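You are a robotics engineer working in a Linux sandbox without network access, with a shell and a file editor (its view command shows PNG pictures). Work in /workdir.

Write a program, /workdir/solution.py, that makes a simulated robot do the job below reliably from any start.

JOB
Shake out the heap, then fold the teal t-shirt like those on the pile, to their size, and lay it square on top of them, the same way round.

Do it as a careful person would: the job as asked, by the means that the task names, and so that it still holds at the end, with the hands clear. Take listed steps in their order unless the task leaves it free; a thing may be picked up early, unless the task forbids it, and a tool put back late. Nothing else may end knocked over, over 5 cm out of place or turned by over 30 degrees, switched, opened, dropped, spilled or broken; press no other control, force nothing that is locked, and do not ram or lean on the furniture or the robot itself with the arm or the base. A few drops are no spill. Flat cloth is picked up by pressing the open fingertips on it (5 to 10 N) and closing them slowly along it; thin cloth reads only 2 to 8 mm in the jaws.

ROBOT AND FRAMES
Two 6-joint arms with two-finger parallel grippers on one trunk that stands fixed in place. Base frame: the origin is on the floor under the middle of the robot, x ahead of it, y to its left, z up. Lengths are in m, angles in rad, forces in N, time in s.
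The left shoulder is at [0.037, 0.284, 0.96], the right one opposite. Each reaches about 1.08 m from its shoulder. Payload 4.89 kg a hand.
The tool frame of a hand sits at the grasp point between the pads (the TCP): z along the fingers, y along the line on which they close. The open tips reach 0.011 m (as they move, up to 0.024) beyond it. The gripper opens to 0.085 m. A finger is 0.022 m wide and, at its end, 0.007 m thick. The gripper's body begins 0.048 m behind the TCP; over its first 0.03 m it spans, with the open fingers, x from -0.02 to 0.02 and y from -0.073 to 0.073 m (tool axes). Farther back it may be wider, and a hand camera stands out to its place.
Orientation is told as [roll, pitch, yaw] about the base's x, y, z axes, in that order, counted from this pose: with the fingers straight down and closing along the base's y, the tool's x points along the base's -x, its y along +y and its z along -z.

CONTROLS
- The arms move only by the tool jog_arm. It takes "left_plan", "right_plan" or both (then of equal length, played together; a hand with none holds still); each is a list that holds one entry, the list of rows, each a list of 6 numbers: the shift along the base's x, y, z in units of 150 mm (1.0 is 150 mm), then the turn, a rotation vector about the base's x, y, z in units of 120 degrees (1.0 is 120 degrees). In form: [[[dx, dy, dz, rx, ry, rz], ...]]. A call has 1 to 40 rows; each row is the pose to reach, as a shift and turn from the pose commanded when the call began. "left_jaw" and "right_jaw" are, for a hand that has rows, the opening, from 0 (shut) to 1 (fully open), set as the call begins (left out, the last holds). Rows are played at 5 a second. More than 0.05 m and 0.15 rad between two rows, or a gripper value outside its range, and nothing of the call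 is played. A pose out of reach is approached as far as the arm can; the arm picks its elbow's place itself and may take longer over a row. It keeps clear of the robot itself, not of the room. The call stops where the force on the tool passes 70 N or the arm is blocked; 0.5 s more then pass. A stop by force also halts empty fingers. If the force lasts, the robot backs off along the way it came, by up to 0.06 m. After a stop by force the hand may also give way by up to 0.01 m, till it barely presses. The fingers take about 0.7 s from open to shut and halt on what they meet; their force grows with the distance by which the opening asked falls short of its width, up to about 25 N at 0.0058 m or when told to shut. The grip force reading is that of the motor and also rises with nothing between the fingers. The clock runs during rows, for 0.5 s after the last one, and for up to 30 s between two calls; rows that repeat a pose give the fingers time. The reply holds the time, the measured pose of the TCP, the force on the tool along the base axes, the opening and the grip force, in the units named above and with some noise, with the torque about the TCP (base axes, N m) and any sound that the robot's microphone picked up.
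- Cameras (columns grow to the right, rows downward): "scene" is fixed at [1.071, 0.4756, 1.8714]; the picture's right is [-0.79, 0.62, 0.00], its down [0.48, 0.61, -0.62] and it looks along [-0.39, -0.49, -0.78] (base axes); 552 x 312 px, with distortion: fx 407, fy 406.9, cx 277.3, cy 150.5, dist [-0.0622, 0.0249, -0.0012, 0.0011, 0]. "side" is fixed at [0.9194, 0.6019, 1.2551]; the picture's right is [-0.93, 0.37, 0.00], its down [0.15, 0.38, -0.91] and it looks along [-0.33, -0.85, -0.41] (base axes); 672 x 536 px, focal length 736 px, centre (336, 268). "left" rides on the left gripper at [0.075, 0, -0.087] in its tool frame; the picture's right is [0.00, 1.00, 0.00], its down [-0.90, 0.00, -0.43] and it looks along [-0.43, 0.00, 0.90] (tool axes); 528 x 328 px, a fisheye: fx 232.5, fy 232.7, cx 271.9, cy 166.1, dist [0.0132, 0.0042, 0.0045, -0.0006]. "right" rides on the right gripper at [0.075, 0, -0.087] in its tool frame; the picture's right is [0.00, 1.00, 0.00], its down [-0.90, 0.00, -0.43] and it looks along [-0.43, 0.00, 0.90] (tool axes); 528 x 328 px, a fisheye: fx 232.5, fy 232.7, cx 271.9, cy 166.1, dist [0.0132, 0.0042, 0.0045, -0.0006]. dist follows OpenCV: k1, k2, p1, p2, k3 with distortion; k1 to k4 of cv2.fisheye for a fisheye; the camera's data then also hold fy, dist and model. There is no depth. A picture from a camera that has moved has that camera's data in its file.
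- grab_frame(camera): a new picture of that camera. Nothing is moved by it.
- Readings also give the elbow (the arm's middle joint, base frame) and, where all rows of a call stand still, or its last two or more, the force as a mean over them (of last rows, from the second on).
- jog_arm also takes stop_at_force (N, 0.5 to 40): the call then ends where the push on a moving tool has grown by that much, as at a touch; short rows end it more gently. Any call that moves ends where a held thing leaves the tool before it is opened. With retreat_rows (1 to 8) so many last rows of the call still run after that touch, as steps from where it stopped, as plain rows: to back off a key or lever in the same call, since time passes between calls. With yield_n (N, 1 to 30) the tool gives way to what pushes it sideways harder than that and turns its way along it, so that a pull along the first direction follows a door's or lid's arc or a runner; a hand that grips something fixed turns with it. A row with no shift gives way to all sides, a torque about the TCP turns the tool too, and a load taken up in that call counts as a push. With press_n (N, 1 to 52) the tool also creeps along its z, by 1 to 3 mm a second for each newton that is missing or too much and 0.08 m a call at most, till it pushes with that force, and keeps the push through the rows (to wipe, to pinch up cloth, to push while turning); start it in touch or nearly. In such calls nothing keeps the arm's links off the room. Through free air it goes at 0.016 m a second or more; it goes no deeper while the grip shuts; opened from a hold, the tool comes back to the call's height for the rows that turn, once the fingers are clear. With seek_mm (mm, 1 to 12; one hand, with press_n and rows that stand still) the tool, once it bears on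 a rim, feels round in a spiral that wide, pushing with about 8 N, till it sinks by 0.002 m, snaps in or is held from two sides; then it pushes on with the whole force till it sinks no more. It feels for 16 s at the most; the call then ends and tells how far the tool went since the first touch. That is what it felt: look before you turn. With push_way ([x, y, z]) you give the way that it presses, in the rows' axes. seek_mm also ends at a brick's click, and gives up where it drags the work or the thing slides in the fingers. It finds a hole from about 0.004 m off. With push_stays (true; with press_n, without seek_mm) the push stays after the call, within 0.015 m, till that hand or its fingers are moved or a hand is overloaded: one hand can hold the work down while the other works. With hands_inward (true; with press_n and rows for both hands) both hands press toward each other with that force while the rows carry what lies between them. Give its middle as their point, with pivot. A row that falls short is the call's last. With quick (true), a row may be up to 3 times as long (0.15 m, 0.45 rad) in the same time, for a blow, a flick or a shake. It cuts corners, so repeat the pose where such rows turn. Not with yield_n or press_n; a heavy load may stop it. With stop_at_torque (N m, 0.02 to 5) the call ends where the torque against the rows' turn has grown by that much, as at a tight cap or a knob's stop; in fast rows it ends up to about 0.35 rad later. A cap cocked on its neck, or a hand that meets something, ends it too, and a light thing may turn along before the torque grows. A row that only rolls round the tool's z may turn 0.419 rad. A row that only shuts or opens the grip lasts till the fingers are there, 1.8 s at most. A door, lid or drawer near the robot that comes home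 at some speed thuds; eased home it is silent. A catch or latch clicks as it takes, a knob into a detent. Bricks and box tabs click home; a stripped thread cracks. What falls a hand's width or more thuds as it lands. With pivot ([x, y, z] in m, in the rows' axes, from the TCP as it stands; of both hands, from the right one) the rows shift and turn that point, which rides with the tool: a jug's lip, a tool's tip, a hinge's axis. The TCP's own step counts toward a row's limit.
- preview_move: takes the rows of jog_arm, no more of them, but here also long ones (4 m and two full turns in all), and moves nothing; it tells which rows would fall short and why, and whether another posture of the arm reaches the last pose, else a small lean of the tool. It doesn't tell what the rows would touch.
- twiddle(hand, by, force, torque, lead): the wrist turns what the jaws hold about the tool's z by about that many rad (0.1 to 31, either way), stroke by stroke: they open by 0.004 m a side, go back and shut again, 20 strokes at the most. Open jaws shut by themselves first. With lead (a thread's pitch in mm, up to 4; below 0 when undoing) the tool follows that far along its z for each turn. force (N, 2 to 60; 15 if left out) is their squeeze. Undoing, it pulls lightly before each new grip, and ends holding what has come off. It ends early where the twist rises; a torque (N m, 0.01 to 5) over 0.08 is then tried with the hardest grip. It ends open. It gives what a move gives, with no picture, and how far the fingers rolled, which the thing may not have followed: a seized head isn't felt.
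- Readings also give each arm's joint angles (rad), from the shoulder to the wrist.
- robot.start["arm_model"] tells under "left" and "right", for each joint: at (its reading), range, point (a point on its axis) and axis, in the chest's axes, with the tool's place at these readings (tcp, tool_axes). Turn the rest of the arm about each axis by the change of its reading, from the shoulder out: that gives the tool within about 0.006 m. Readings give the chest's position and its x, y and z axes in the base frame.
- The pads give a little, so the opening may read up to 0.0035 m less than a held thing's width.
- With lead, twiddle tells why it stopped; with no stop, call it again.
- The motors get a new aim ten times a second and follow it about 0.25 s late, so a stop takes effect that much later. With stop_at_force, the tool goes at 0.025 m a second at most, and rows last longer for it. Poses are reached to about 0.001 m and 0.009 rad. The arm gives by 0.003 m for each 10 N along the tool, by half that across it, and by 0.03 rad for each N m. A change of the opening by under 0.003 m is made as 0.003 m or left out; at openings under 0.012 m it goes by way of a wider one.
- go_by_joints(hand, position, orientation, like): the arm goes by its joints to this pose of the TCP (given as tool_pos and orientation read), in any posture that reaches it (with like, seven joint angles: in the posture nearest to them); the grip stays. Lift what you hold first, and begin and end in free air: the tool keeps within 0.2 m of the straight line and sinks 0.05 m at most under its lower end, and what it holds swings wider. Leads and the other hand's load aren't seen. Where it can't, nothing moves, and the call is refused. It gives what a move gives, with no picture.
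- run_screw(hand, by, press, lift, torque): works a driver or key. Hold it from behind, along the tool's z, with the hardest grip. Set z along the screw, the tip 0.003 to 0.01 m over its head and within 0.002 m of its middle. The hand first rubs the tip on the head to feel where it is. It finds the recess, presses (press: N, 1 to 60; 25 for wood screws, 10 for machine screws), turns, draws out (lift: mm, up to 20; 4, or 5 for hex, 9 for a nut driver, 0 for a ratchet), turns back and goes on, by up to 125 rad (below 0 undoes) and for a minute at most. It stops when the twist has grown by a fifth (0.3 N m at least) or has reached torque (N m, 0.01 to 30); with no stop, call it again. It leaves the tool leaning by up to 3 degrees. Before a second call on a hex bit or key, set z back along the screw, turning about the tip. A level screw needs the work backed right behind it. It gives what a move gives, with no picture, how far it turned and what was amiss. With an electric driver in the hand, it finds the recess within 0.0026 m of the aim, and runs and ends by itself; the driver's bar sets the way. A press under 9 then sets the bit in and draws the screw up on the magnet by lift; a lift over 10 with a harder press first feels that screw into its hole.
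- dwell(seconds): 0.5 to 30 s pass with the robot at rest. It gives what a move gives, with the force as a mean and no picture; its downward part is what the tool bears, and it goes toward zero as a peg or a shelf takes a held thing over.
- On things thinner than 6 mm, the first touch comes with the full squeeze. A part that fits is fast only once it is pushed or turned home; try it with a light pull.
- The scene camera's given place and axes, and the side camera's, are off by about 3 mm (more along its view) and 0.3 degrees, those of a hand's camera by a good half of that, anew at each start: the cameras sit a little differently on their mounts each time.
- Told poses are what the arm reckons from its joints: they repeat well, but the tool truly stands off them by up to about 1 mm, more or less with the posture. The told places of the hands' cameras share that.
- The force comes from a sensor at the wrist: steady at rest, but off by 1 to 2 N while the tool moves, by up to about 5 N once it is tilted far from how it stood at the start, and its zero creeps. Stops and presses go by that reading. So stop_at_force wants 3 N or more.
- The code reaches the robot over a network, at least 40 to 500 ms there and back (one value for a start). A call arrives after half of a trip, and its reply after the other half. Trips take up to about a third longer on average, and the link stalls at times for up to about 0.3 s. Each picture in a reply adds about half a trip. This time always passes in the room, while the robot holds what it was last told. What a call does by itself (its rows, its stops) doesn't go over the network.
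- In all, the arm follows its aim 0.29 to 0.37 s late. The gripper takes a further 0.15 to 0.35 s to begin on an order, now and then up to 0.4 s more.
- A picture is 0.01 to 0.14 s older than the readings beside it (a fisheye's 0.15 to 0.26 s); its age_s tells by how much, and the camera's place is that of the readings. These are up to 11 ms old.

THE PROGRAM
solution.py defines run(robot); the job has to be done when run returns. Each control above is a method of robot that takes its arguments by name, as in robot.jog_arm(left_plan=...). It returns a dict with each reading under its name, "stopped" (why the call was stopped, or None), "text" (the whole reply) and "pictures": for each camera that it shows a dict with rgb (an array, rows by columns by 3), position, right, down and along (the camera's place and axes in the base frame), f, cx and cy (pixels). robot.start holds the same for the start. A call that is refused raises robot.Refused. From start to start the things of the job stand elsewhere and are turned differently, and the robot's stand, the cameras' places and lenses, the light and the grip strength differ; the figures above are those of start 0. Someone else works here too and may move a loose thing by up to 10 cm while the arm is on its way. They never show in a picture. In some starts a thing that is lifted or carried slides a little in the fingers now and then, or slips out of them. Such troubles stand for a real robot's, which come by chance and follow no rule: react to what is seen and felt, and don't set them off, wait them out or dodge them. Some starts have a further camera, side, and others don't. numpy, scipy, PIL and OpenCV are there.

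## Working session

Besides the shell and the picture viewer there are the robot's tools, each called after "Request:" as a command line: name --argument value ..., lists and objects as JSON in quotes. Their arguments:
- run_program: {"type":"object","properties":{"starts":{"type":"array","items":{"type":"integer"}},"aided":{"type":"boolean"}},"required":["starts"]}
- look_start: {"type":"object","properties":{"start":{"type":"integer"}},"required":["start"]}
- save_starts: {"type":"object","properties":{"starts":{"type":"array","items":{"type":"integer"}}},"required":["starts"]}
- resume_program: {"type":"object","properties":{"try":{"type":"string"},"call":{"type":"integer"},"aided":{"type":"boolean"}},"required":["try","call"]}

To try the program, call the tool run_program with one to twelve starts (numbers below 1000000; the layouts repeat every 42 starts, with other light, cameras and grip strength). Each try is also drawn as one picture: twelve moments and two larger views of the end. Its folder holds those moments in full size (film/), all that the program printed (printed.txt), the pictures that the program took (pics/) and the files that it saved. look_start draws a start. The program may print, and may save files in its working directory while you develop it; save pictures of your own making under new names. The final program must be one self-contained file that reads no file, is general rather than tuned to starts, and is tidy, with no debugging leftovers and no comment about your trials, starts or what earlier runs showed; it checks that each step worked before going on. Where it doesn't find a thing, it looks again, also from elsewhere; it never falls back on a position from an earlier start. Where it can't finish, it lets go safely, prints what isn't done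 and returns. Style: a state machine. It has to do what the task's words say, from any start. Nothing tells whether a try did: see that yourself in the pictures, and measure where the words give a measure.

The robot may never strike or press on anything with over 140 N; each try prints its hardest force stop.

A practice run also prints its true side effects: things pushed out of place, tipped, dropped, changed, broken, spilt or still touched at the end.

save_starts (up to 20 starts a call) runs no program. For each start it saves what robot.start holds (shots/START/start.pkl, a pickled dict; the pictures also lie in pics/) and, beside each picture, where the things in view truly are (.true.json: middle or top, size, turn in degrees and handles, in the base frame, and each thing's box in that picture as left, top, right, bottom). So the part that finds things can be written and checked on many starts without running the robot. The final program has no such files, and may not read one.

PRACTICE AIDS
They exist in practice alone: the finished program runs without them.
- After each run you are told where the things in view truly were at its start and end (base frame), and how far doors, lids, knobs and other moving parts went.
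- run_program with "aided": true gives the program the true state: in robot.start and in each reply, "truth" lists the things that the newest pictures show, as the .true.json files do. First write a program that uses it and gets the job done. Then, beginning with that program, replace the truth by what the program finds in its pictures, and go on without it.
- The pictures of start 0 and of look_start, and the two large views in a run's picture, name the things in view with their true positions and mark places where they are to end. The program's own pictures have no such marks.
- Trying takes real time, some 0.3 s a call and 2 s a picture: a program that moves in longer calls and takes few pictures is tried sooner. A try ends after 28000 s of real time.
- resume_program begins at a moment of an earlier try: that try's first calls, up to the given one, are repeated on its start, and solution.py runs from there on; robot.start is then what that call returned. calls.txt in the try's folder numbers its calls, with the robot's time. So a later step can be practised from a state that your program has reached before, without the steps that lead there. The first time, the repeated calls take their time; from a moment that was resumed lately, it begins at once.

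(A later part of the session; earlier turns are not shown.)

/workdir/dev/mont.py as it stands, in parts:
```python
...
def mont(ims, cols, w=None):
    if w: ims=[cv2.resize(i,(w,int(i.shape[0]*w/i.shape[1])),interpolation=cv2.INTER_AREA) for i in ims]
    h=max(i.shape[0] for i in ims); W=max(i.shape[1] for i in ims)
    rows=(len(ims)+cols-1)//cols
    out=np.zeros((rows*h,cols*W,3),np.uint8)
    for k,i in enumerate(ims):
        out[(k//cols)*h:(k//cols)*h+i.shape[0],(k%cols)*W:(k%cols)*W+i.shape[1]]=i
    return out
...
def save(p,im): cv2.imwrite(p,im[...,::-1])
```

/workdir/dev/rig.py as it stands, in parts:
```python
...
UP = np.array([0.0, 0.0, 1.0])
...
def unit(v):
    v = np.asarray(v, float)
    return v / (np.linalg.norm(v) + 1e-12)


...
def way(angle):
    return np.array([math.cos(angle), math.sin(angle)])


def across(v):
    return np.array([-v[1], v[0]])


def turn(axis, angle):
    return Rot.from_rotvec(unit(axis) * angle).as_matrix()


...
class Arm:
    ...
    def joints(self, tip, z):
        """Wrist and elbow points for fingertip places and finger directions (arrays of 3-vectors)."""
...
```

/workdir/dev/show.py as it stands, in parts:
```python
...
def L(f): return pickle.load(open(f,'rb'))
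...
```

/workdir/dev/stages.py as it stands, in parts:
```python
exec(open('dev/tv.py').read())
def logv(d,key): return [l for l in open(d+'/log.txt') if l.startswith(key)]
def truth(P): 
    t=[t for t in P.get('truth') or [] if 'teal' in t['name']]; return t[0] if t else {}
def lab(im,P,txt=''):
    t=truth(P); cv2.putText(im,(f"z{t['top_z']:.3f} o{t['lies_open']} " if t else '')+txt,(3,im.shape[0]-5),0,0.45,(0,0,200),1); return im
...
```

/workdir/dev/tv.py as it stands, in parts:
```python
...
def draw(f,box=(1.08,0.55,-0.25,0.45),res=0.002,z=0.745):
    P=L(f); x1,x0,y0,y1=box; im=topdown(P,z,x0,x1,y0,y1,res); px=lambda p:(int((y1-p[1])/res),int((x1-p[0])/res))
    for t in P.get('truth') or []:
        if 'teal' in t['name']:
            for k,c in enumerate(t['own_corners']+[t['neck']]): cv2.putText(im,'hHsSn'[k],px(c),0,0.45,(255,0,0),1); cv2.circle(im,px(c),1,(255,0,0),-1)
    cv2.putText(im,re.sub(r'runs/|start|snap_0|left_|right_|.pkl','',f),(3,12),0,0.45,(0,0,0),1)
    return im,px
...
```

View /workdir/view/t.png

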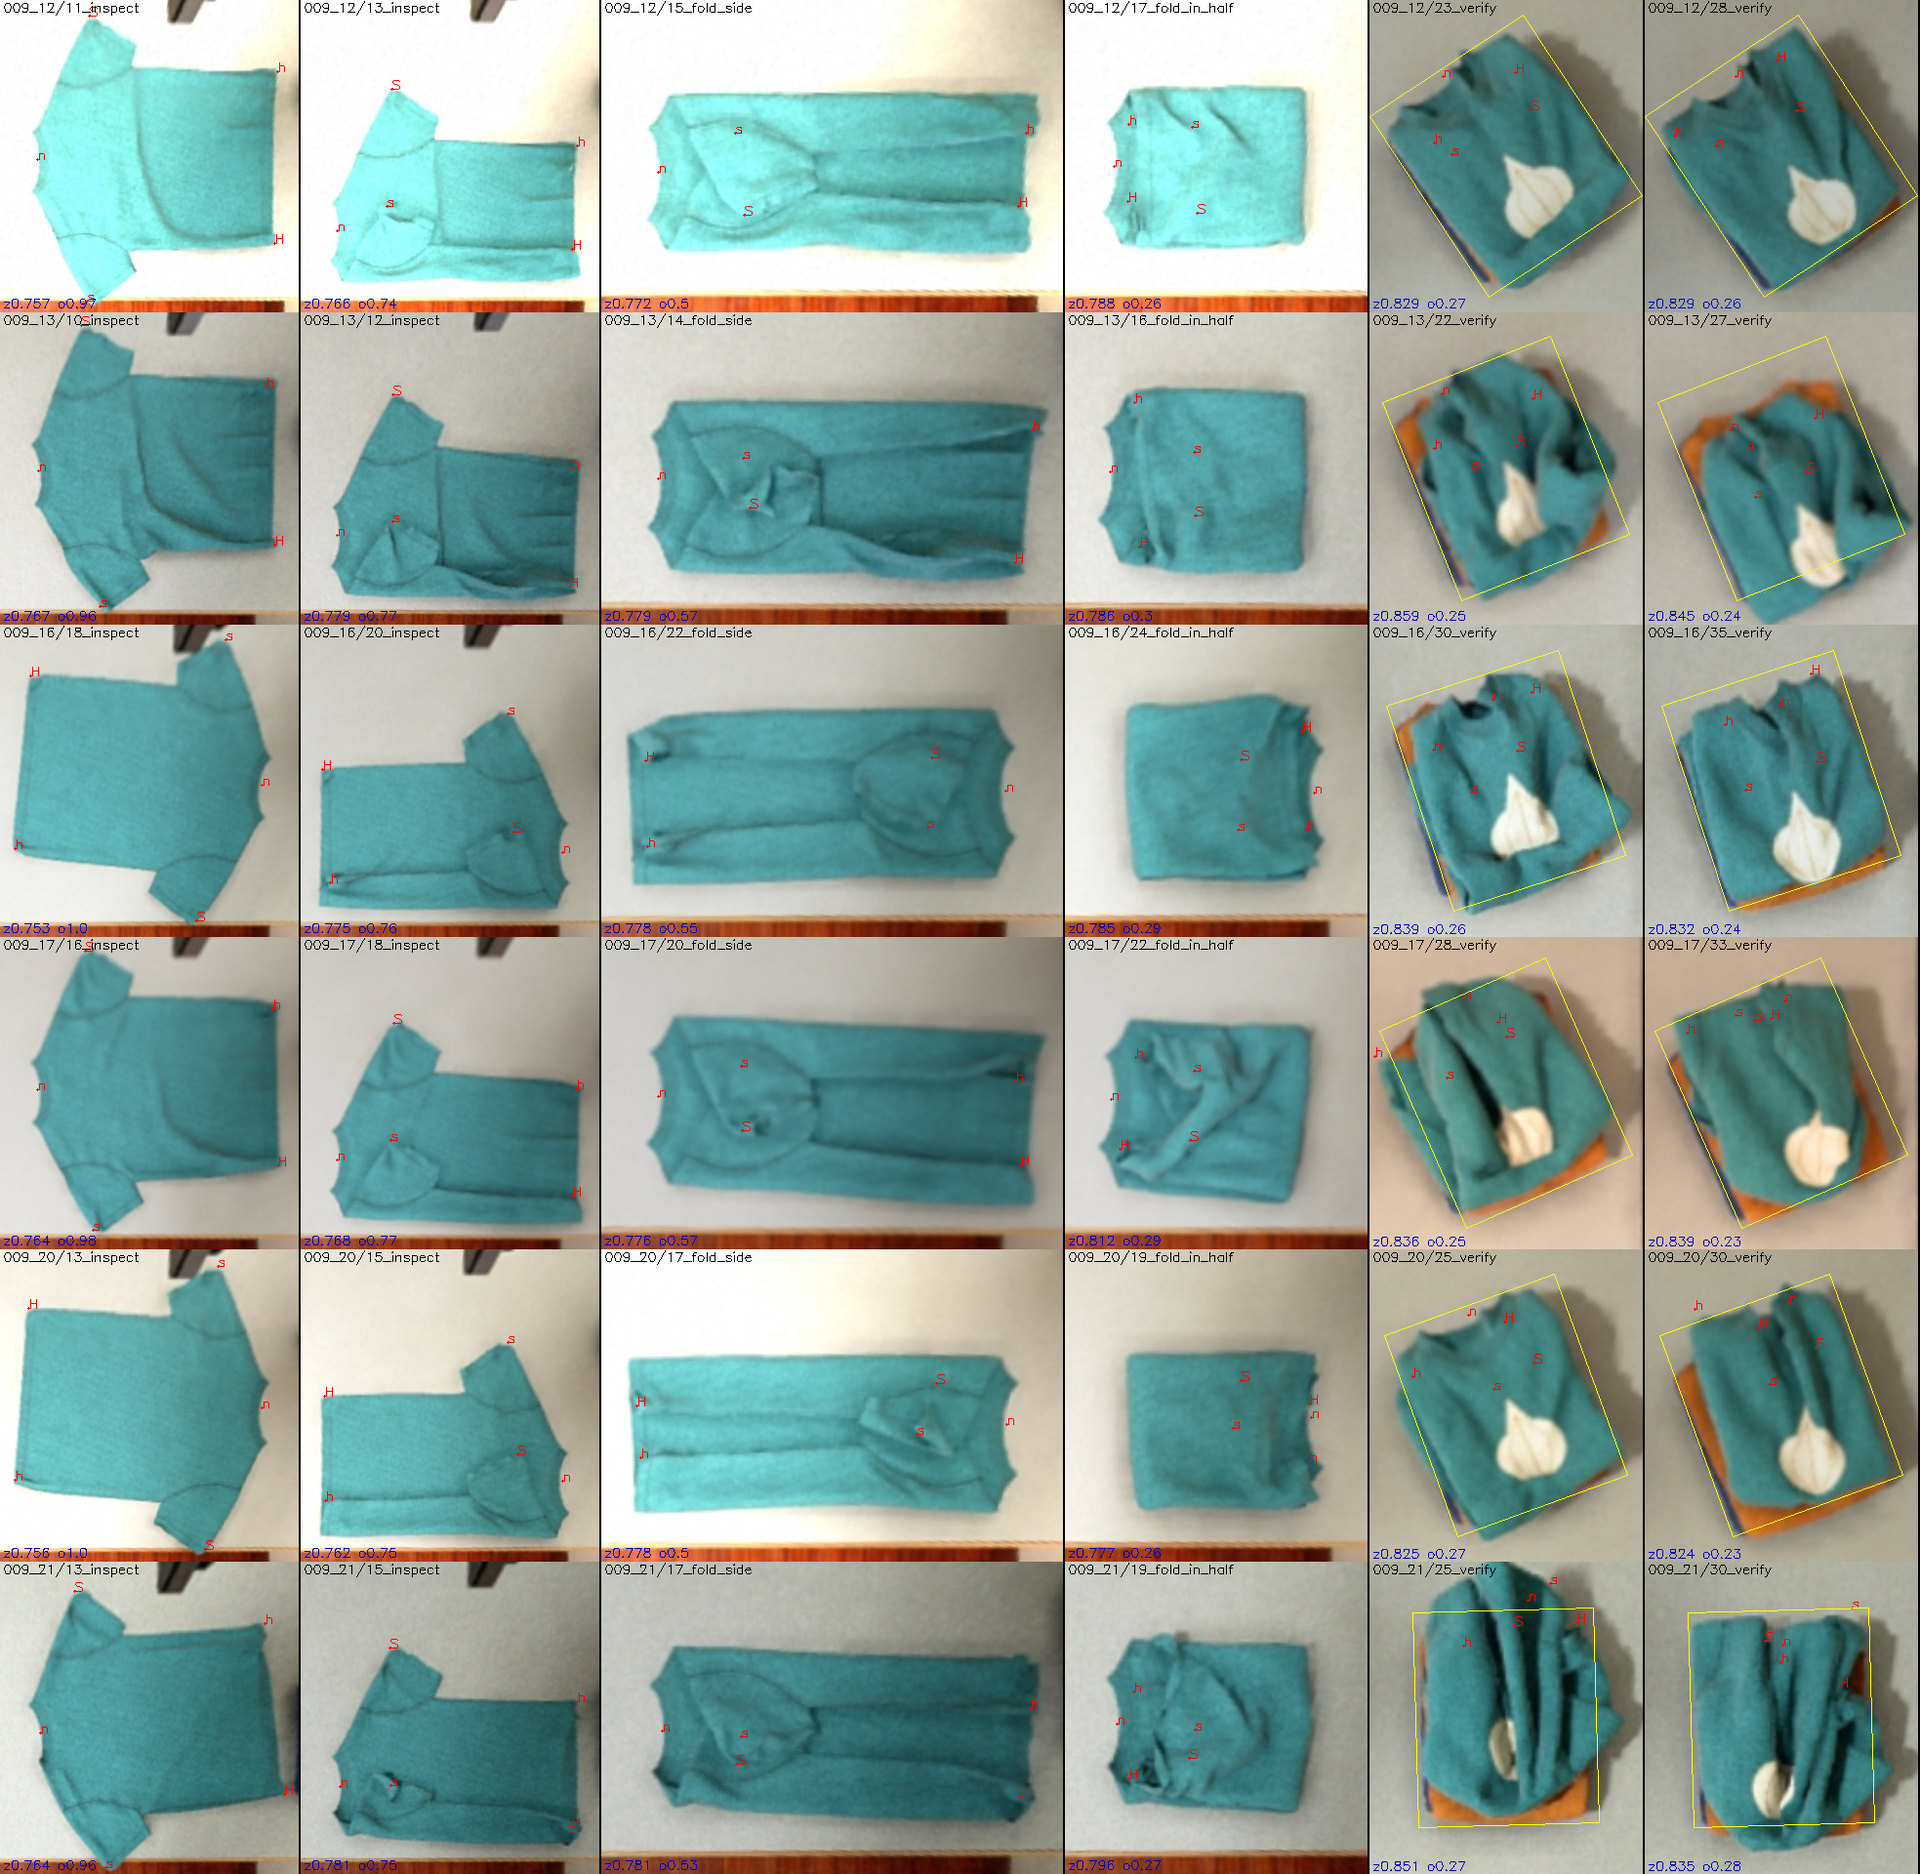

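```bash
cd /workdir; cat dev/tv.py; cat > dev/sides.py <<'E'
exec(open('dev/tv.py').read())
rows=[]
for i in sys.argv[2].split(','):
    fs=sorted(glob.glob(f'runs/{sys.argv[1]}_start{i}/snap_*_side_*'))[:int(sys.argv[3])]
    if not fs: continue
    ims=[]
    for f in fs:
        P=L(f); im=cv2.cvtColor(P['rgb'],cv2.COLOR_RGB2BGR); 
        x0,x1,y0,y1=[int(v) for v in (sys.argv[4] if len(sys.argv)>4 else '100,500,60,420').split(',')]
        im=im[y0:y1,x0:x1].copy(); cv2.putText(im,f"{i} {f.split('_')[-1][:-4]}",(3,14),0,0.5,(0,0,255),1); ims.append(im)
    rows.append(np.hstack(ims))
W=max(r.shape[1] for r in rows)
save('view/t.png',np.vstack([cv2.copyMakeBorder(r,0,0,0,W-r.shape[1],0) for r in rows]))
E
for i in 12 13 14 15 16 17 18 19 20 21 22 23; do echo -n "$i:$(ls runs/009_start$i/snap_*_side_* 2>/dev/null| wc -l) "; done; python3 dev/sides.py 009 12,13,16,17,20 3 0,672,0,536
```

```text
exec(open('dev/show.py').read()); exec(open('dev/rig.py').read()); exec(open('dev/eye.py').read())
import re,time
def views(f,z=0.745):
    n=int(re.search(r'snap_(\d+)',f)[1]); g=glob.glob(f.replace(f'snap_{n:03d}_left',f'snap_{n+1:03d}_right'))
    return [View(L(x),z) for x in [f]+(g if '_left' in f else [])]
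def draw(f,box=(1.08,0.55,-0.25,0.45),res=0.002,z=0.745):
    P=L(f); x1,x0,y0,y1=box; im=topdown(P,z,x0,x1,y0,y1,res); px=lambda p:(int((y1-p[1])/res),int((x1-p[0])/res))
    for t in P.get('truth') or []:
        if 'teal' in t['name']:
            for k,c in enumerate(t['own_corners']+[t['neck']]): cv2.putText(im,'hHsSn'[k],px(c),0,0.45,(255,0,0),1); cv2.circle(im,px(c),1,(255,0,0),-1)
    cv2.putText(im,re.sub(r'runs/|start|snap_0|left_|right_|.pkl','',f),(3,12),0,0.45,(0,0,0),1)
    return im,px
def showfit(f):
    im,px=draw(f); o=Outline(views(f))
    if not o.found(): return im
    for p in o.points[::2]: im[min(max(px(p)[1],0),im.shape[0]-1),min(max(px(p)[0],0),im.shape[1]-1)]=(255,255,0)
    F=[x for x in o.flanks() if x.misfit<5][:2]
    for x,c in zip(F,((255,0,255),(0,0,255))):
        cv2.polylines(im,[np.int32([px(x.tip),px(x.armpit),px(x.hem)])],False,c,1); cv2.circle(im,px(x.tip),4,c,1)
    cv2.putText(im,' '.join(f'{x.misfit:.1f}/{x.side:.2f}' for x in F)+f" p{o.print_area*1e4:.0f} A{o.area:.3f}",(3,26),0,0.42,(0,0,160),1)
    return im
12:6 13:6 14:6 15:6 16:6 17:6 18:6 19:6 20:6 21:6 22:6 23:6 
```

View /workdir/view/t.png

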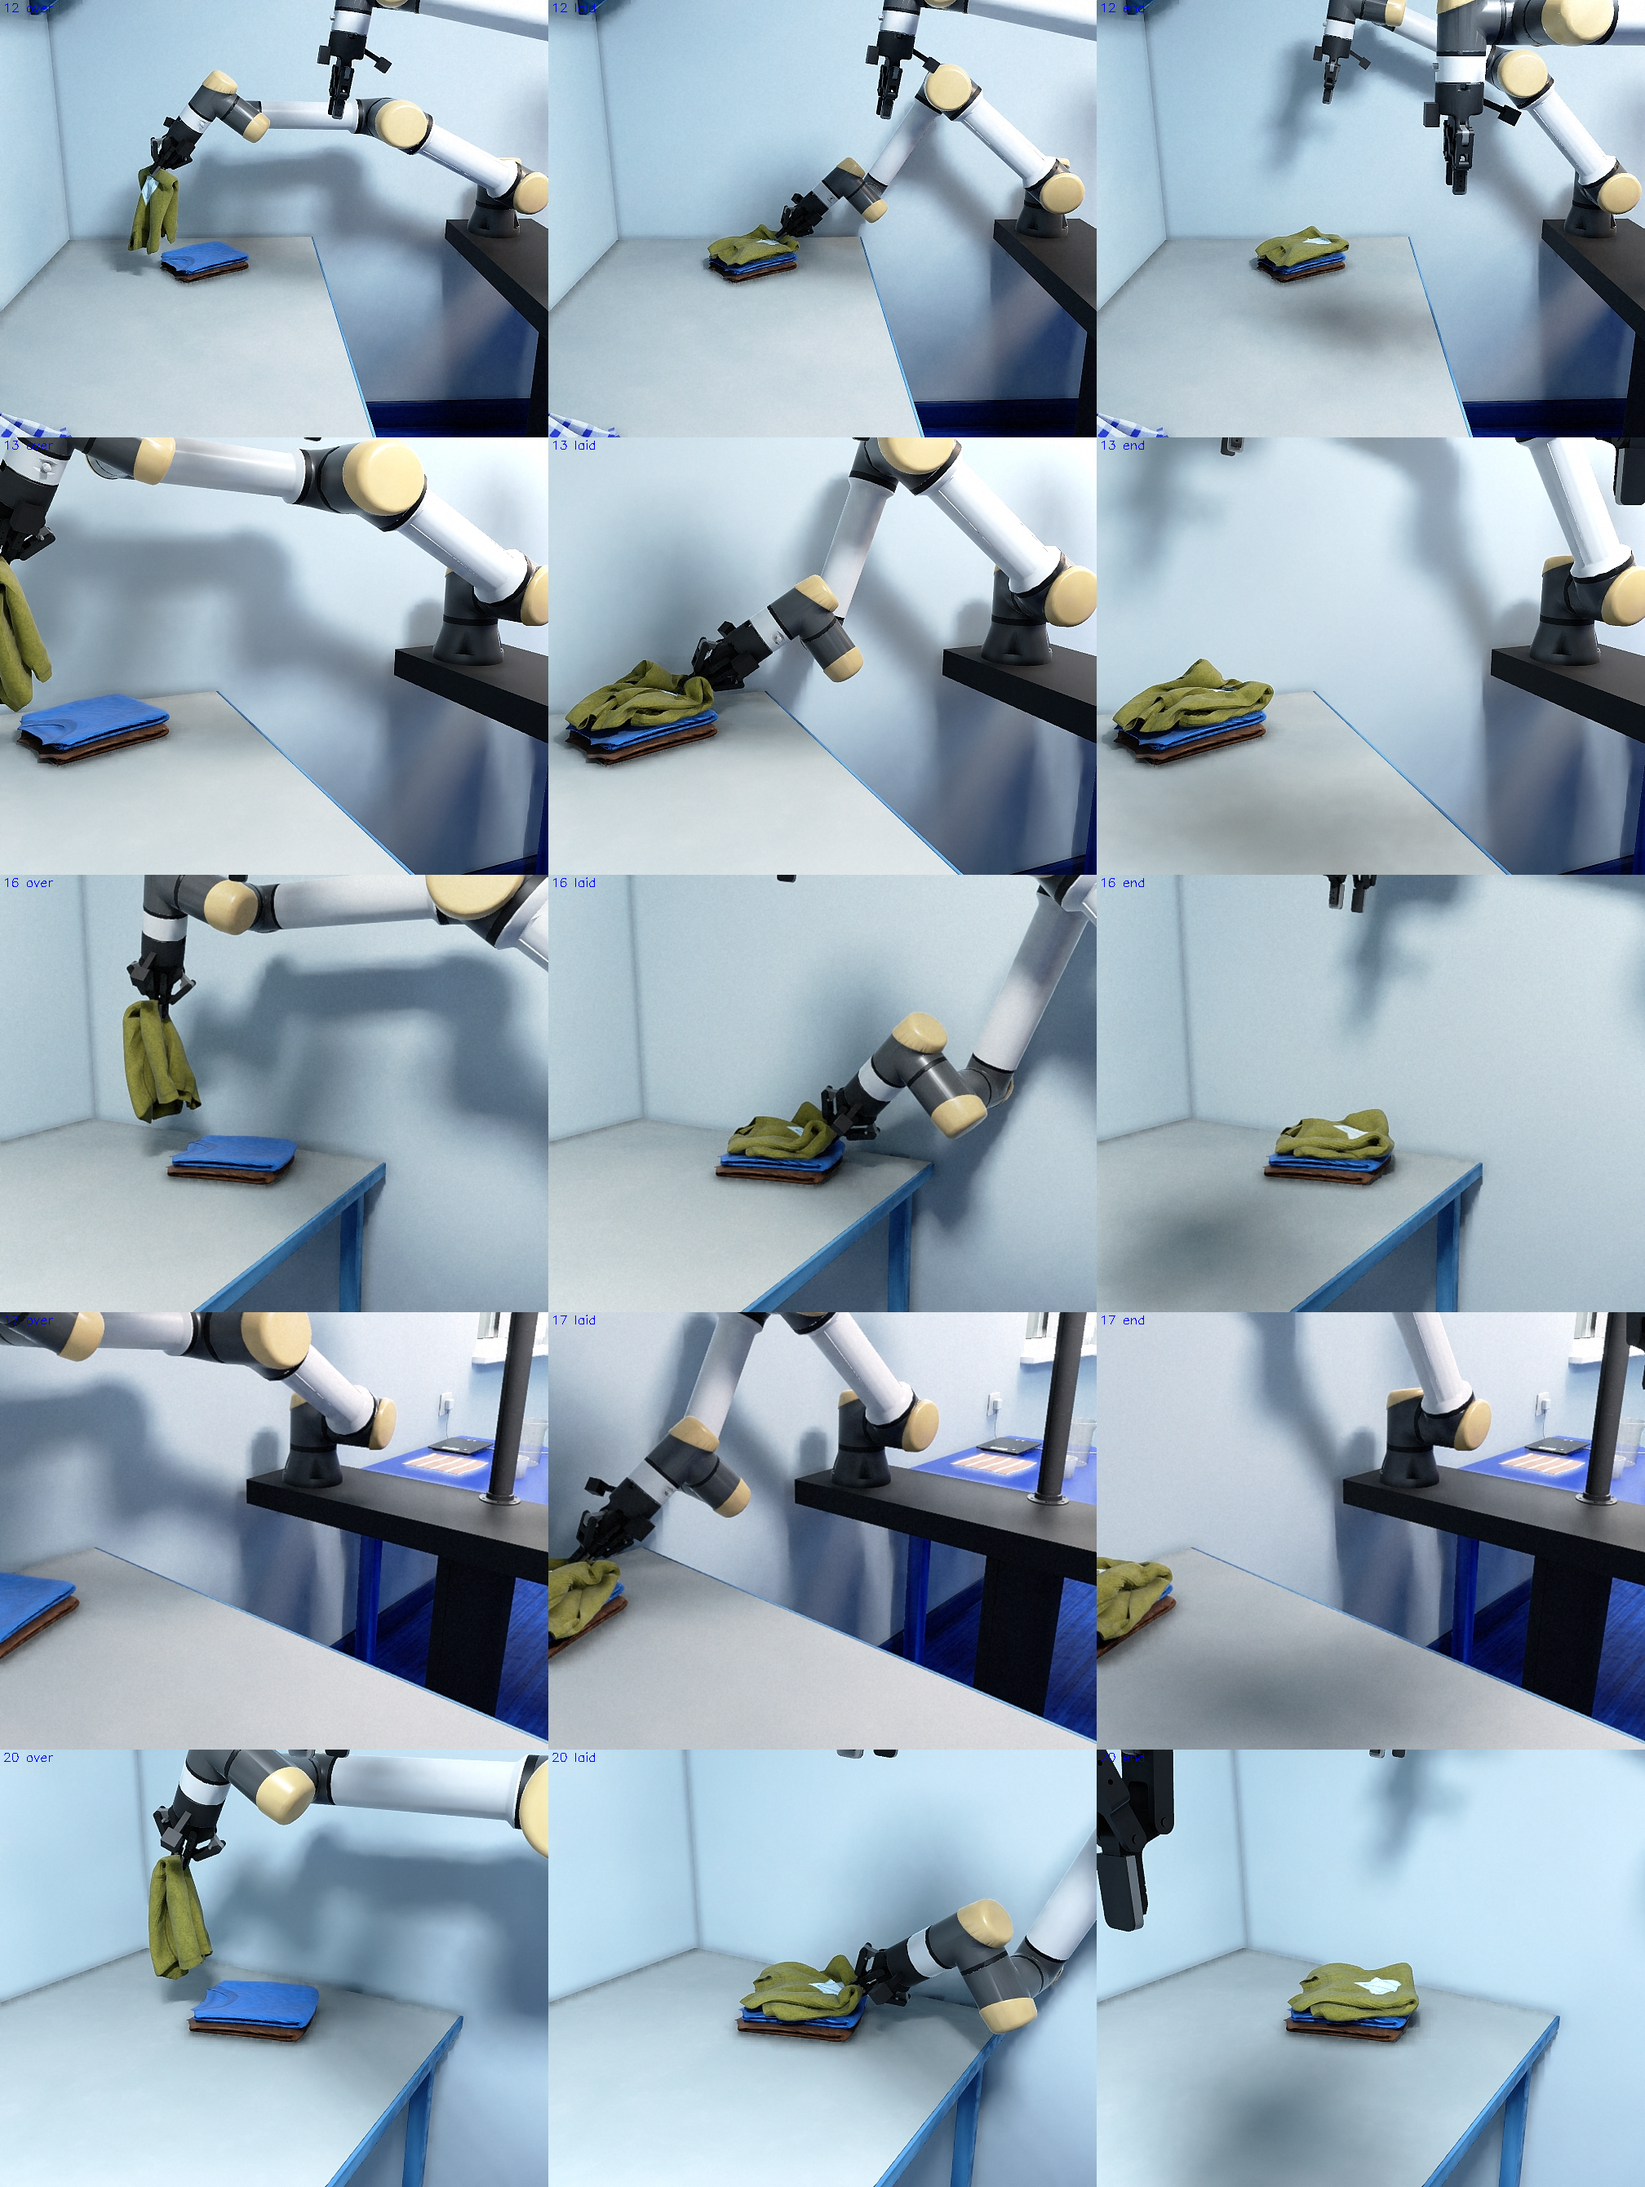

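```bash
cd /workdir; ls shots | wc -l; cat dev/tp.py | head -20; cat dev/e3.py | sed -n 95,172p
```

```text
46
exec(open('dev/tv.py').read())
import json,os
rows=[]
for i in range(42):
    T=[t for c in ('scene','right','left','side') if os.path.exists(f'shots/{i}/pics/000_{c}.true.json') for t in json.load(open(f'shots/{i}/pics/000_{c}.true.json'))['things'] if 'orange' in t['name']]
    rows.append((i,T[0]['centre'][0],T[0]['centre'][1],T[0]['yaw']+90) if T else (i,0,0,0))
print(sorted(rows,key=lambda r:r[2])); pickle.dump(rows,open('dev/piles.pkl','wb'))
ims=[]
for i in range(12):
    for f in sorted(glob.glob(f'runs/007_start{i}/snap_*right_*'))[:1]+sorted(glob.glob(f'runs/007_start{i}/snap_*right_diag*')):
        P=L(f); v=View(P,0.782); p=Pile(v,0.61); c=np.array(rows[i][1:3])
        print(i,f[-8:-4],p.whole,np.round(p.centre-c,3),round(math.degrees(heading(p.collar))-rows[i][3],1),round(p.length,3),round(p.width,3),round(p.contrast,2))
        if 'heap' in f:
            im,px=draw(f,(c[0]+0.16,c[0]-0.16,c[1]-0.16,c[1]+0.16),0.00125,0.782)
            cv2.polylines(im,[np.array([px(p.centre+a*p.collar*p.length/2+b*across(p.collar)*p.width/2) for a,b in [(1,1),(1,-1),(-1,-1),(-1,1)]])],True,(0,0,255))
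            d=way(math.radians(rows[i][3])); cv2.polylines(im,[np.array([px(c+a*d*0.229/2+b*across(d)*0.189/2) for a,b in [(1,1),(1,-1),(-1,-1),(-1,1)]])],True,(0,255,0)); ims.append(im)
save('view/t.png',mont(ims,6))
            depth=[cv2.pointPolygonTest(hull,tuple(map(float,q)),True) for q in oc]
            opts=[]
            for l,r,down in [(1,2,1),(3,0,1),(2,1,0),(0,3,0)]:
                a=heading(oc[l]-oc[r])
                cost=30*(max(depth[l],0.01)+max(depth[r],0.01))+max(0,-math.sin(a)+0.1)*3+(0 if down else 0.6)+2*max(0,oc[l][0]-0.9)+2*max(0,oc[r][0]-0.9)
                opts.append((cost,l,r,down))
            cost,l,r,down=min(opts); log('pair',opts,depth)
            at={'left':oc[l],'right':oc[r]}; n=across(unit(oc[l]-oc[r])); n=n if n@(oc[l]-c)>0 else -n
            g={h:s.grip(at[h],unit(n+ (0.35 if k<2 else 0)*unit(at[h]-at['left' if h=='right' else 'right'])),v['mode']) for h,k in (('left',l),('right',r))}
            s.pinch(g,v['w'])
            sl='left' if l>=2 else 'right'; hm='right' if l>=2 else 'left'; sg=SIDE[sl]
            s.turn_to(at,math.pi/2-sg*0.25)
            for h in HANDS:
                yaw=heading(-b.R[h][:2,0])+s.spin[h]
                if abs(yaw)>2.3: s.spin[h]-=math.copysign(abs(yaw)-2.3,yaw)
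            y={sl:0.12+sg*0.10,hm:0.12-sg*0.20}
            s.hang((y[sl]+y[hm])/2,0.31,(0.07,0) if sl=='left' else (0,0.07))
            xc=0.84; a={hm:0.157-0.012-v['half'],sl:0.237-0.014-v['half']}; xf=xc+v['half']; hh={hm:0.03,sl:0.07}
            R0={h:b.R[h] for h in HANDS}; fl=lean([1,0],v['foldlean'])
            b.move({h:[([0.50+a[h]-a[hm],y[h],0.83],None),([xf+a[h]-0.08,y[h],TZ+hh[h]+0.01],None),([xf+a[h]-cat(hh[h]),y[h],TZ+hh[h]],None)] for h in HANDS})
            b.picture('side','dragged')
            b.move({h:[([xf+0.2*a[h],y[h],TZ+0.85*a[h]+0.005],R0[h]),([xf-0.6*a[h],y[h],TZ+0.55*a[h]+0.012],fl@R0[h]),([xf-a[h],y[h],TZ+0.014],fl@R0[h])] for h in HANDS},step=0.03)
            b.picture('side','folded')
            b.stand(HANDS,1,{h:0.035 for h in HANDS})
            pic=s.look('fold1')[0]
            oc=np.array(b.truth['own_corners'])[:,:2]; ns,nh=(3,0) if l in(1,2) else (2,1)
            if down and abs(np.linalg.norm(oc[ns]-oc[nh])-0.32)<0.035 and oc[ns][0]<0.66: break
        else: return
        # second side
        neck=np.array(b.truth['neck'][:2])
        e=unit(oc[ns]-oc[nh]); u=way(heading(e)-sg*0.25); n=across(u)*sg   # u toward the collar, n toward the robot
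        at={sl:oc[ns],hm:oc[nh]}; log('second',u,n)
        g={sl:s.grip(at[sl],n,v['mode']),hm:s.grip(at[hm],unit(n-0.35*u),v['mode'])}
        s.pinch(g,v['w'])
        xf=0.645; R0={h:b.R[h] for h in HANDS}; fl=lean([-1,0],v['foldlean'])
        b.move({h:[(b.tip[h]+[-0.01,0,0.02],None),([xf-a[h],y[h],TZ+0.02],None),([xf-0.6*a[h],y[h],TZ+0.7*a[h]],None),([xf,y[h],TZ+0.85*a[h]+0.005],None),([xf+0.6*a[h],y[h],TZ+0.55*a[h]+0.014],fl@R0[h]),([xf+a[h],y[h],TZ+0.018],fl@R0[h])] for h in HANDS},step=0.03)
        b.stand(HANDS,1,{h:0.035 for h in HANDS})
        pts=cloth(s.look('fold2')[0])
        if b.last['t']>150: return log('late')
        # half
        yy=pts[:,1]*sg; top,bot=np.percentile(yy,99.7)*sg,np.percentile(yy,0.7)*sg
        mid=pts[abs(pts[:,1]-(top+bot)/2)<0.03]; x0,x1=np.percentile(mid[:,0],[1,99]); xm=(x0+x1)/2; log('strip',top,bot,x0,x1)
        xs={'left':xm+0.075,'right':xm-0.075}
        s.pinch({h:(np.array([xs[h],bot+sg*0.008]),np.array([0,1.])) for h in HANDS},0.05,least=0.0) if False else s.pinch2(xs,bot+sg*0.008)
        y0=bot+sg*0.015; y1=top-sg*0.045; ym=(y0+y1)/2; r=abs(y1-y0)/2
        b.move({h:[([xs[h],ym-sg*r*c_,TZ+z],None) for c_,z in [(0.85,0.4*r),(0.45,0.75*r),(0,0.88*r),(-0.5,0.7*r),(-0.85,0.35*r+0.01),(-1,0.025)]] for h in HANDS},step=0.035)
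        b.stand(HANDS,1,{h:0.035 for h in HANDS})
        pts=cloth(s.look('half')[1],0.755)
        yy=pts[:,1]*sg; top,bot=np.percentile(yy,99.7)*sg,np.percentile(yy,0.5)*sg
        mid=pts[abs(pts[:,1]-bot)<0.06]; x0,x1=np.percentile(mid[:,0],[1,99]); xm=(x0+x1)/2; log('packet',top,bot,x0,x1)
        s.pinch({'right':(np.array([xm,bot+sg*v['deep']]),np.array([0,1.]))},0.06,{'left':([0.6,0.42,1.1],None)})
        th=math.radians(b.pile['yaw']+90); d=way(th); c=np.array(b.pile['centre'][:2]); ht=0.782-TZ
        Rh=turn(UP,sg*math.pi/2+th)@b.R['right']
        roll=np.eye(3)
        def R(a):
            for rho in np.arange(0,0.8,0.05):
                Q=lean(d,a)@turn([d[0],d[1],0],-rho)@Rh
                if b.arm['right'].joints(P(c-d*0.13,ht),Q[:,2])[1][1][1]>-0.50: break
            log('rho',rho); return Q
        b.move({'right':[(b.tip['right']+[0,sg*0.05,0.12],None),(b.tip['right']+[0,sg*0.1,0.3],None),(P(c+d*0.12,ht+0.27),R(0.6))]},step=0.04)
        b.picture('side','over'); b.picture('scene','over')
        b.move({'right':[(P(c+d*0.12,ht+0.215),R(0.7)),(P(c+d*0.04,ht+0.18),R(0.8)),(P(c-d*0.04,ht+0.11),R(0.9)),(P(c-d*0.095,ht+0.018),R(0.95))]},step=0.025)
        b.picture('side','laid'); b.picture('scene','laid')
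        b.stand(['right'],1,{'right':0.025})
        b.move({'right':[(P(c-d*0.135,ht+0.03),None),(P(c-d*0.15,ht+0.12),None),([c[0]-0.12,max(c[1],-0.33),1.1],upright())]})
        b.stand(['right'],1,{'right':0.085})
        b.picture('right','end'); b.picture('side','end')
    def pinch2(s,xs,y):
        b=s.b; R={'left':upright(),'right':lean([1,0],0.42)@upright()}
        b.move({h:[(P((xs[h],y),0.10),R[h]),(P((xs[h],y),0.012),R[h])] for h in HANDS},{h:0.05 for h in HANDS})
        b.stand(HANDS,3,press_n=6); b.stand(HANDS,1,{h:0 for h in HANDS},press_n=6)
def run(robot):
    i=START_IDS[(robot.start['left_tool_pos'][0],robot.start['right_tool_pos'][0])]
    v=dict(first=['truth','truth',0.8,'truth',2.2,'truth','truth',1.5,'truth',1.5,'truth',2.6][i],mode='ESE'[i%3],w=[0.047,0.04,0.035][i%3],shake='xz'[i//2%2],foldlean=[0.0,0.4][i//4%2],half=0.088,deep=[0.008,0.016][i%2])
    log(v); j=Job(robot,v)
    try: j.run()
    except Exception: log(traceback.format_exc())
    log('done',time.time()-_T0)
```

```bash
cd /workdir; python3 - <<'E'
import json,glob,numpy as np,pickle
f=sorted(glob.glob('shots/0/**/*.true.json',recursive=True)); print(f)
print(open(f[0]).read()[:1800])
E
```

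```text
['shots/0/pics/000_left.true.json', 'shots/0/pics/000_right.true.json', 'shots/0/pics/000_scene.true.json', 'shots/0/pics/000_side.true.json']
{"time_s": 0.0, "things": [{"name": "teal t-shirt", "centre": [0.796, -0.017, 0.77], "corners": [[0.688, -0.016, 0.751], [0.836, -0.131, 0.748], [0.892, -0.035, 0.743], [0.782, 0.072, 0.749]], "top_z": 0.838, "own_corners": [[0.725, -0.025, 0.742], [0.78, -0.019, 0.741], [0.832, -0.119, 0.741], [0.736, 0.058, 0.741]], "lies_open": 0.2, "neck": [0.883, -0.044, 0.744], "box": [134, 171, 215, 260]}, {"name": "folded orange t-shirt", "centre": [0.897, -0.364, 0.771], "size": [0.189, 0.229, 0.021], "yaw": -96.0, "tilt": 0, "foot_top_z": [0.761, 0.782], "box": [46, 202, 106, 266]}, {"name": "folded blue t-shirt", "centre": [0.907, -0.367, 0.75], "size": [0.189, 0.229, 0.021], "yaw": -99.0, "tilt": 0, "foot_top_z": [0.738, 0.762], "box": [53, 200, 111, 257]}]}
```

```bash
cd /workdir; python3 - <<'E'
exec(open('dev/tv.py').read())
rows=pickle.load(open('dev/piles.pkl','rb'))
S=pickle.load(open('shots/0/start.pkl','rb')); A=Arm('left',S); print(A.base)
def best(p,maxt):
    out=unit((p-A.base)*[1,1,0]); b=-9
    for t in np.linspace(0,maxt,20):
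        for a in np.linspace(-0.6,0.6,13):
            o=turn(UP,a)@out; b=max(b,float(A.joints(p,math.sin(t)*o-math.cos(t)*UP)[0]))
    return b
for i,x,y,a in sorted(rows,key=lambda r:r[2]):
    if x==0: continue
    c=np.array([x,y]); d=way(math.radians(a)); n=across(d)
    print(i,x,y,round(a),'spare nl %.3f ml(hi .17) %.3f fl(hi .22) %.3f fl-low %.3f'%(best(np.r_[c-0.10*d+0.075*n,0.81],1.25),best(np.r_[c+0.075*n,0.95],1.5),best(np.r_[c+0.11*d+0.075*n,1.0],1.55),best(np.r_[c+0.10*d+0.075*n,0.81],1.3)))
E
```

```text
[0.0602 0.4201 0.9599]
33 0.773 -0.426 0 spare nl 0.117 ml(hi .17) 0.063 fl(hi .22) -0.017 fl-low -0.019
39 0.771 -0.414 6 spare nl 0.124 ml(hi .17) 0.078 fl(hi .22) 0.007 fl-low 0.004
34 0.904 -0.412 -8 spare nl 0.042 ml(hi .17) -0.030 fl(hi .22) -0.125 fl-low -0.125
26 0.825 -0.406 20 spare nl 0.082 ml(hi .17) 0.056 fl(hi .22) 0.004 fl-low -0.000
38 0.75 -0.392 0 spare nl 0.159 ml(hi .17) 0.104 fl(hi .22) 0.024 fl-low 0.021
19 0.902 -0.367 -18 spare nl 0.072 ml(hi .17) -0.011 fl(hi .22) -0.116 fl-low -0.115
0 0.897 -0.364 -6 spare nl 0.080 ml(hi .17) 0.009 fl(hi .22) -0.086 fl-low -0.086
29 0.881 -0.36 -2 spare nl 0.094 ml(hi .17) 0.028 fl(hi .22) -0.062 fl-low -0.062
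20 0.926 -0.358 20 spare nl 0.050 ml(hi .17) 0.014 fl(hi .22) -0.047 fl-low -0.050
21 0.807 -0.34 0 spare nl 0.160 ml(hi .17) 0.100 fl(hi .22) 0.014 fl-low 0.013
7 0.977 -0.318 23 spare nl 0.037 ml(hi .17) 0.000 fl(hi .22) -0.060 fl-low -0.063
6 0.742 -0.305 1 spare nl 0.230 ml(hi .17) 0.174 fl(hi .22) 0.090 fl-low 0.087
24 0.824 -0.301 -7 spare nl 0.177 ml(hi .17) 0.106 fl(hi .22) 0.010 fl-low 0.009
8 0.795 -0.299 13 spare nl 0.191 ml(hi .17) 0.148 fl(hi .22) 0.079 fl-low 0.076
1 0.819 -0.297 -29 spare nl 0.173 ml(hi .17) 0.085 fl(hi .22) -0.025 fl-low -0.025
5 0.946 -0.296 10 spare nl 0.085 ml(hi .17) 0.029 fl(hi .22) -0.052 fl-low -0.053
10 0.874 -0.294 -14 spare nl 0.143 ml(hi .17) 0.062 fl(hi .22) -0.041 fl-low -0.041
4 0.861 -0.288 35 spare nl 0.126 ml(hi .17) 0.117 fl(hi .22) 0.083 fl-low 0.076
18 0.857 -0.288 -24 spare nl 0.154 ml(hi .17) 0.067 fl(hi .22) -0.042 fl-low -0.041
36 0.804 -0.288 -17 spare nl 0.199 ml(hi .17) 0.118 fl(hi .22) 0.013 fl-low 0.013
27 0.828 -0.281 11 spare nl 0.182 ml(hi .17) 0.133 fl(hi .22) 0.058 fl-low 0.055
22 0.847 -0.28 -11 spare nl 0.174 ml(hi .17) 0.096 fl(hi .22) -0.005 fl-low -0.005
```

```bash
cd /workdir; for d in runs/008_* runs/009_*; do echo "${d#runs/} $(grep '^survey' $d/log.txt)"; done | sort -V; python3 - <<'E'
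import pickle
print([r for r in pickle.load(open('/workdir/dev/piles.pkl','rb')) if r[1]==0 and r[0]>23]); print([(r[0],r[1],r[2],round(r[3])) for r in pickle.load(open('/workdir/dev/piles.pkl','rb')) if r[1]!=0 ])
E
grep -A14 'STATE place' runs/009_start12/log.txt | head -22 | cut -c1-200; grep -A9 'STATE fold_in_half' runs/009_start12/log.txt | cut -c1-220
```

```text
008_start0 survey 0.741 0.779 [ 0.893 -0.365] -5.0 0.219 0.184 0.001
008_start1 survey 0.741 0.779 [ 0.813 -0.297] -28.5 0.219 0.186 0.091
008_start2 survey 0.741 0.779 [ 0.894 -0.293] -8.5 0.218 0.184 0.077
008_start3 survey 0.741 0.778 [ 0.887 -0.293] 18.5 0.22 0.186 0.093
008_start4 
008_start5 survey 0.741 0.779 [ 0.942 -0.3  ] 10.0 0.222 0.187 0.079
008_start6 
008_start7 survey 0.741 0.78 [ 0.974 -0.322] 24.5 0.22 0.185 0.069
008_start8 
008_start9 
008_start10 survey 0.741 0.778 [ 0.871 -0.297] -13.5 0.22 0.186 0.079
008_start11 survey 0.742 0.779 [ 0.937 -0.304] 2.5 0.217 0.184 0.063
009_start12 survey 0.741 0.779 [ 0.931 -0.304] 33.5 0.222 0.188 0.093
009_start13 survey 0.741 0.778 [ 0.871 -0.395] 21.5 0.219 0.185 0.0
009_start14 survey 0.742 0.778 [ 0.935 -0.292] 18.5 0.219 0.184 0.093
009_start15 survey 0.741 0.779 [ 0.958 -0.315] -18.5 0.22 0.187 0.067
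009_start16 survey 0.741 0.779 [ 0.838 -0.402] 18.0 0.221 0.185 0.0
009_start17 survey 0.741 0.778 [ 0.886 -0.407] 24.0 0.221 0.186 0.0
009_start18 survey 0.741 0.779 [ 0.85  -0.289] -24.5 0.221 0.187 0.097
009_start19 survey 0.742 0.779 [ 0.895 -0.367] -16.5 0.219 0.184 0.011
009_start20 survey 0.74 0.778 [ 0.92  -0.361] 20.0 0.219 0.186 0.029
009_start21 survey 0.742 0.78 [ 0.801 -0.342] 1.5 0.22 0.185 0.021
009_start22 survey 0.741 0.779 [ 0.84  -0.285] -11.5 0.22 0.187 0.087
009_start23 survey 0.741 0.778 [ 0.912 -0.306] 6.0 0.222 0.187 0.065
[(25, 0, 0, 0), (28, 0, 0, 0), (30, 0, 0, 0), (31, 0, 0, 0), (32, 0, 0, 0), (35, 0, 0, 0), (37, 0, 0, 0), (40, 0, 0, 0), (41, 0, 0, 0)]
[(0, 0.897, -0.364, -6), (1, 0.819, -0.297, -29), (4, 0.861, -0.288, 35), (5, 0.946, -0.296, 10), (6, 0.742, -0.305, 1), (7, 0.977, -0.318, 23), (8, 0.795, -0.299, 13), (10, 0.874, -0.294, -14), (18, 0.857, -0.288, -24), (19, 0.902, -0.367, -18), (20, 0.926, -0.358, 20), (21, 0.807, -0.34, 0), (22, 0.847, -0.28, -11), (24, 0.824, -0.301, -7), (26, 0.825, -0.406, 20), (27, 0.828, -0.281, 11), (29, 0.881, -0.36, -2), (33, 0.773, -0.426, 0), (34, 0.904, -0.412, -8), (36, 0.804, -0.288, -17), (38, 0.75, -0.392, 0), (39, 0.771, -0.414, 6)]
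STATE place 180.1
  #83 t=182.4 real=891 n=4 l:[0.62  0.376 1.118] w=60.3 F=[0.3, -1.0, 0.4]  
  #84 t=184.7 real=893 n=8 right_jaw r:[ 0.831 -0.305  1.199] w=59.9 F=[-0.4, -0.5, 0.2]  
  snap 19 right  [[0.79, 0.263, 0.751], [0.703, 0.264, 0.75], [0.786, 0.192, 0.752], [0.69, 0.186, 0.754]] [0.743, 0.279, 0.742] 0.26 0.788
  #86 t=188.6 real=898 n=14 right_jaw r:[0.742 0.082 0.751] w=75.1 F=[-0.6, 1.1, -0.4]  
  #87 t=190.2 real=908 n=4 press_n r:[0.738 0.084 0.741] w=75.1 F=[0.8, 1.0, -0.7] ('ASTRAY', ['right'], [array([0.742, 0.083, 0.753])]) 
  #88 t=195.9 real=972 n=1 press_n right_jaw r:[0.74  0.085 0.747] w=7.8 F=[-0.9, 2.0, 7.1]  
  #89 t=202.5 real=1033 n=26 r:[ 1.053 -0.222  1.023] w=4.8 F=[-0.3, -1.3, 0.9]  
  #90 t=205.1 real=1053 n=9 left_jaw l:[0.62  0.055 1.198] w=60.3 F=[1.0, 0.0, -0.5]  
  snap 20 left  [[1.013, -0.216, 0.846], [1.048, -0.283, 0.84], [1.042, -0.196, 0.902], [1.086, -0.255, 0.915]] [1.091, -0.217, 0.829] 0.11 1.049
watch (array([-0.001,  0.004]), np.float64(0.22101029307442197), np.float64(0.1894269758557693), -0.03490658503988653)
  snap 21 side over [[1.014, -0.215, 0.846], [1.048, -0.281, 0.839], [1.042, -0.195, 0.902], [1.086, -0.254, 0.915]] [1.09, -0.214, 0.829] 0.1 1.049
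  #93 t=209.7 real=1107 n=17 r:[ 0.866 -0.353  0.801] w=4.8 F=[0.8, -1.4, 2.8]  
  snap 22 side laid [[0.944, -0.232, 0.798], [1.015, -0.313, 0.8], [0.931, -0.249, 0.805], [0.976, -0.33, 0.804]] [1.013, -0.239, 0.783] 0.26 0.837
  #95 t=211.5 real=1125 n=1 right_jaw r:[ 0.866 -0.353  0.801] w=29.6 F=[-0.3, -2.2, 1.7]  
--
STATE place 218.4
  #100 t=223.4 real=1153 n=19 right_jaw r:[ 0.854 -0.37   0.791] w=74.7 F=[0.2, -0.3, 1.2]  
  #101 t=226.8 real=1183 n=13 press_n r:[ 0.856 -0.372  0.784] w=75.1 F=[-0.9, 0.5, 6.0]  
  #102 t=228.7 real=1209 n=1 press_n right_jaw r:[ 0.857 -0.372  0.789] w=4.4 F=[2.9, 0.3, 8.9]  
  #103 t=232.5 real=1241 n=14 r:[ 1.058 -0.216  1.036] w=4.1 F=[-0.3, -2.1, 0.4]  
  #104 t=235.0 real=1258 n=9 left_jaw l:[0.62  0.055 1.198] w=60.3 F=[0.5, -0.5, 0.1]  
STATE fold_in_half 162.1
  #74 t=166.3 real=784 n=14 left_jaw right_jaw l:[ 0.802 -0.13   0.746] w=45.1 F=[-0.4, -1.1, 2.1] r:[ 0.667 -0.123  0.746] w=45.1 F=[-0.2, -1.8, 1.7]  
  #75 t=167.9 real=795 n=4 press_n l:[ 0.802 -0.13   0.745] w=45.1 F=[-0.4, -0.8, 5.2] r:[ 0.668 -0.123  0.746] w=45.1 F=[-0.9, -0.8, 4.7]  
  #76 t=169.6 real=812 n=1 press_n left_jaw right_jaw l:[ 0.802 -0.13   0.746] w=3.3 F=[0.2, 0.5, 5.5] r:[ 0.668 -0.123  0.746] w=4.4 F=[-0.4, -1.8, 6.5]  
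  #77 t=173.8 real=860 n=17 l:[0.802 0.226 0.782] w=3.3 F=[0.1, -0.9, -0.1] r:[0.672 0.22  0.784] w=4.1 F=[-0.5, -1.9, 0.6]  
  #78 t=176.0 real=877 n=1 left_jaw right_jaw l:[0.802 0.226 0.782] w=45.1 F=[0.3, -0.8, 0.0] r:[0.672 0.22  0.784] w=45.1 F=[-0.6, -1.5, 1.5]  
  #79 t=177.6 real=886 n=4 l:[0.803 0.316 0.892] w=45.1 F=[0.2, -0.8, -0.3] r:[0.672 0.13  0.894] w=45.1 F=[-0.1, -1.5, 1.1]  
  #80 t=180.1 real=888 n=9 left_jaw right_jaw l:[0.7   0.236 1.198] w=60.3 F=[0.5, -0.6, -0.8] r:[ 0.7   -0.055  1.2  ] w=59.9 F=[-0.3, -0.3, 0.5]  
  snap 17 left  [[0.79, 0.263, 0.751], [0.703, 0.264, 0.75], [0.786, 0.192, 0.752], [0.69, 0.186, 0.754]] [0.743, 0.279, 0.742] 0.26 0.788
  snap 18 right  [[0.79, 0.263, 0.751], [0.703, 0.264, 0.75], [0.786, 0.192, 0.752], [0.69, 0.186, 0.754]] [0.743, 0.279, 0.742] 0.26 0.788
```

```bash
cd /workdir; for i in 12 13 14 15 16 17 18 19 20 21 22 23; do echo -n "$i "; grep -A8 'STATE fold_in_half' runs/009_start$i/log.txt | grep -E '^  #' | sed -n '3,4p' | grep -oE ' w=[0-9.]+|[lr]:\[[^]]*\]' | tr '\n' ' '; grep '^packet' runs/009_start$i/log.txt | cut -c1-32; done; cat > /tmp/p.py <<'E'
exec(open('dev/stages.py').read().split("if __name__")[0])
ims=[]
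for i in range(12,24):
    d=f'runs/009_start{i}'; fs=sorted(glob.glob(d+'/snap_*')); g=lambda p:[f for f in fs if p in f]
    f=g('left_fold_in')[-1]; y=truth(L(f))['centre'][1]
    ims.append(lab(draw(f,(0.89,0.61,y-0.15,y+0.15),0.0007,0.76)[0],L(f)))
save('view/t.png',mont(ims,4))
E
python3 /tmp/p.py
```

```text
12 l:[ 0.802 -0.13   0.746]  w=3.3 r:[ 0.668 -0.123  0.746]  w=4.4 l:[0.802 0.226 0.782]  w=3.3 r:[0.672 0.22  0.784]  w=4.1 packet 0.213 0.177 0.002 0.954 [
13 l:[ 0.803 -0.219  0.746]  w=3.6 r:[ 0.657 -0.2    0.746]  w=3.6 l:[0.809 0.138 0.783]  w=3.6 r:[0.66  0.124 0.782]  w=3.6 packet 0.214 0.199 0.003 0.952 [
14 l:[ 0.794 -0.139  0.745]  w=2.7 r:[ 0.665 -0.138  0.747]  w=4.9 l:[0.803 0.222 0.784]  w=2.7 r:[0.667 0.224 0.784]  w=4.9 packet 0.211 0.188 0.001 0.967 [
15 l:[0.786 0.276 0.743]  w=3.6 r:[0.651 0.278 0.75 ]  w=4.0 l:[ 0.785 -0.065  0.782]  w=3.6 r:[ 0.654 -0.071  0.782]  w=4.0 packet 0.213 0.177 0.002 0.961 [
16 l:[0.793 0.228 0.744]  w=4.9 r:[0.662 0.222 0.749]  w=3.2 l:[ 0.813 -0.129  0.782]  w=4.9 r:[ 0.669 -0.129  0.783]  w=3.2 packet 0.214 0.197 0.007 0.963 [
17 l:[ 0.799 -0.221  0.746]  w=2.0 r:[ 0.652 -0.216  0.747]  w=3.2 l:[0.819 0.13  0.783]  w=2.0 r:[0.669 0.142 0.781]  w=3.2 packet 0.217 0.191 0.004 0.955 [
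18 l:[ 0.814 -0.124  0.745]  w=2.3 r:[ 0.66  -0.118  0.747]  w=2.7 l:[0.81  0.222 0.783]  w=2.3 r:[0.665 0.221 0.784]  w=2.7 packet 0.219 0.184 0.003 0.957 [
19 l:[ 0.798 -0.21   0.747]  w=2.6 r:[ 0.664 -0.205  0.748]  w=5.8 l:[0.797 0.154 0.785]  w=2.6 r:[0.658 0.151 0.784]  w=5.1 packet 0.213 0.191 0.002 0.951 [
20 l:[0.785 0.252 0.743]  w=4.8 r:[0.662 0.248 0.748]  w=4.3 l:[ 0.787 -0.109  0.782]  w=4.8 r:[ 0.663 -0.107  0.78 ]  w=4.1 packet 0.21 0.168 0.002 0.972 [0
21 l:[ 0.8   -0.203  0.747]  w=1.6 r:[ 0.663 -0.195  0.75 ]  w=4.1 l:[0.81  0.156 0.784]  w=1.6 r:[0.671 0.161 0.783]  w=4.1 packet 0.219 0.184 0.003 0.95 [0
22 l:[ 0.809 -0.138  0.744]  w=3.1 r:[ 0.673 -0.138  0.748]  w=4.3 l:[0.803 0.204 0.783]  w=3.1 r:[0.672 0.204 0.783]  w=4.3 packet 0.211 0.18 0.002 0.968 [0
23 l:[ 0.79  -0.147  0.745]  w=3.2 r:[ 0.657 -0.154  0.748]  w=4.1 l:[0.778 0.199 0.783]  w=3.2 r:[0.65  0.201 0.783]  w=3.6 packet 0.214 0.179 0.001 0.963 [
```

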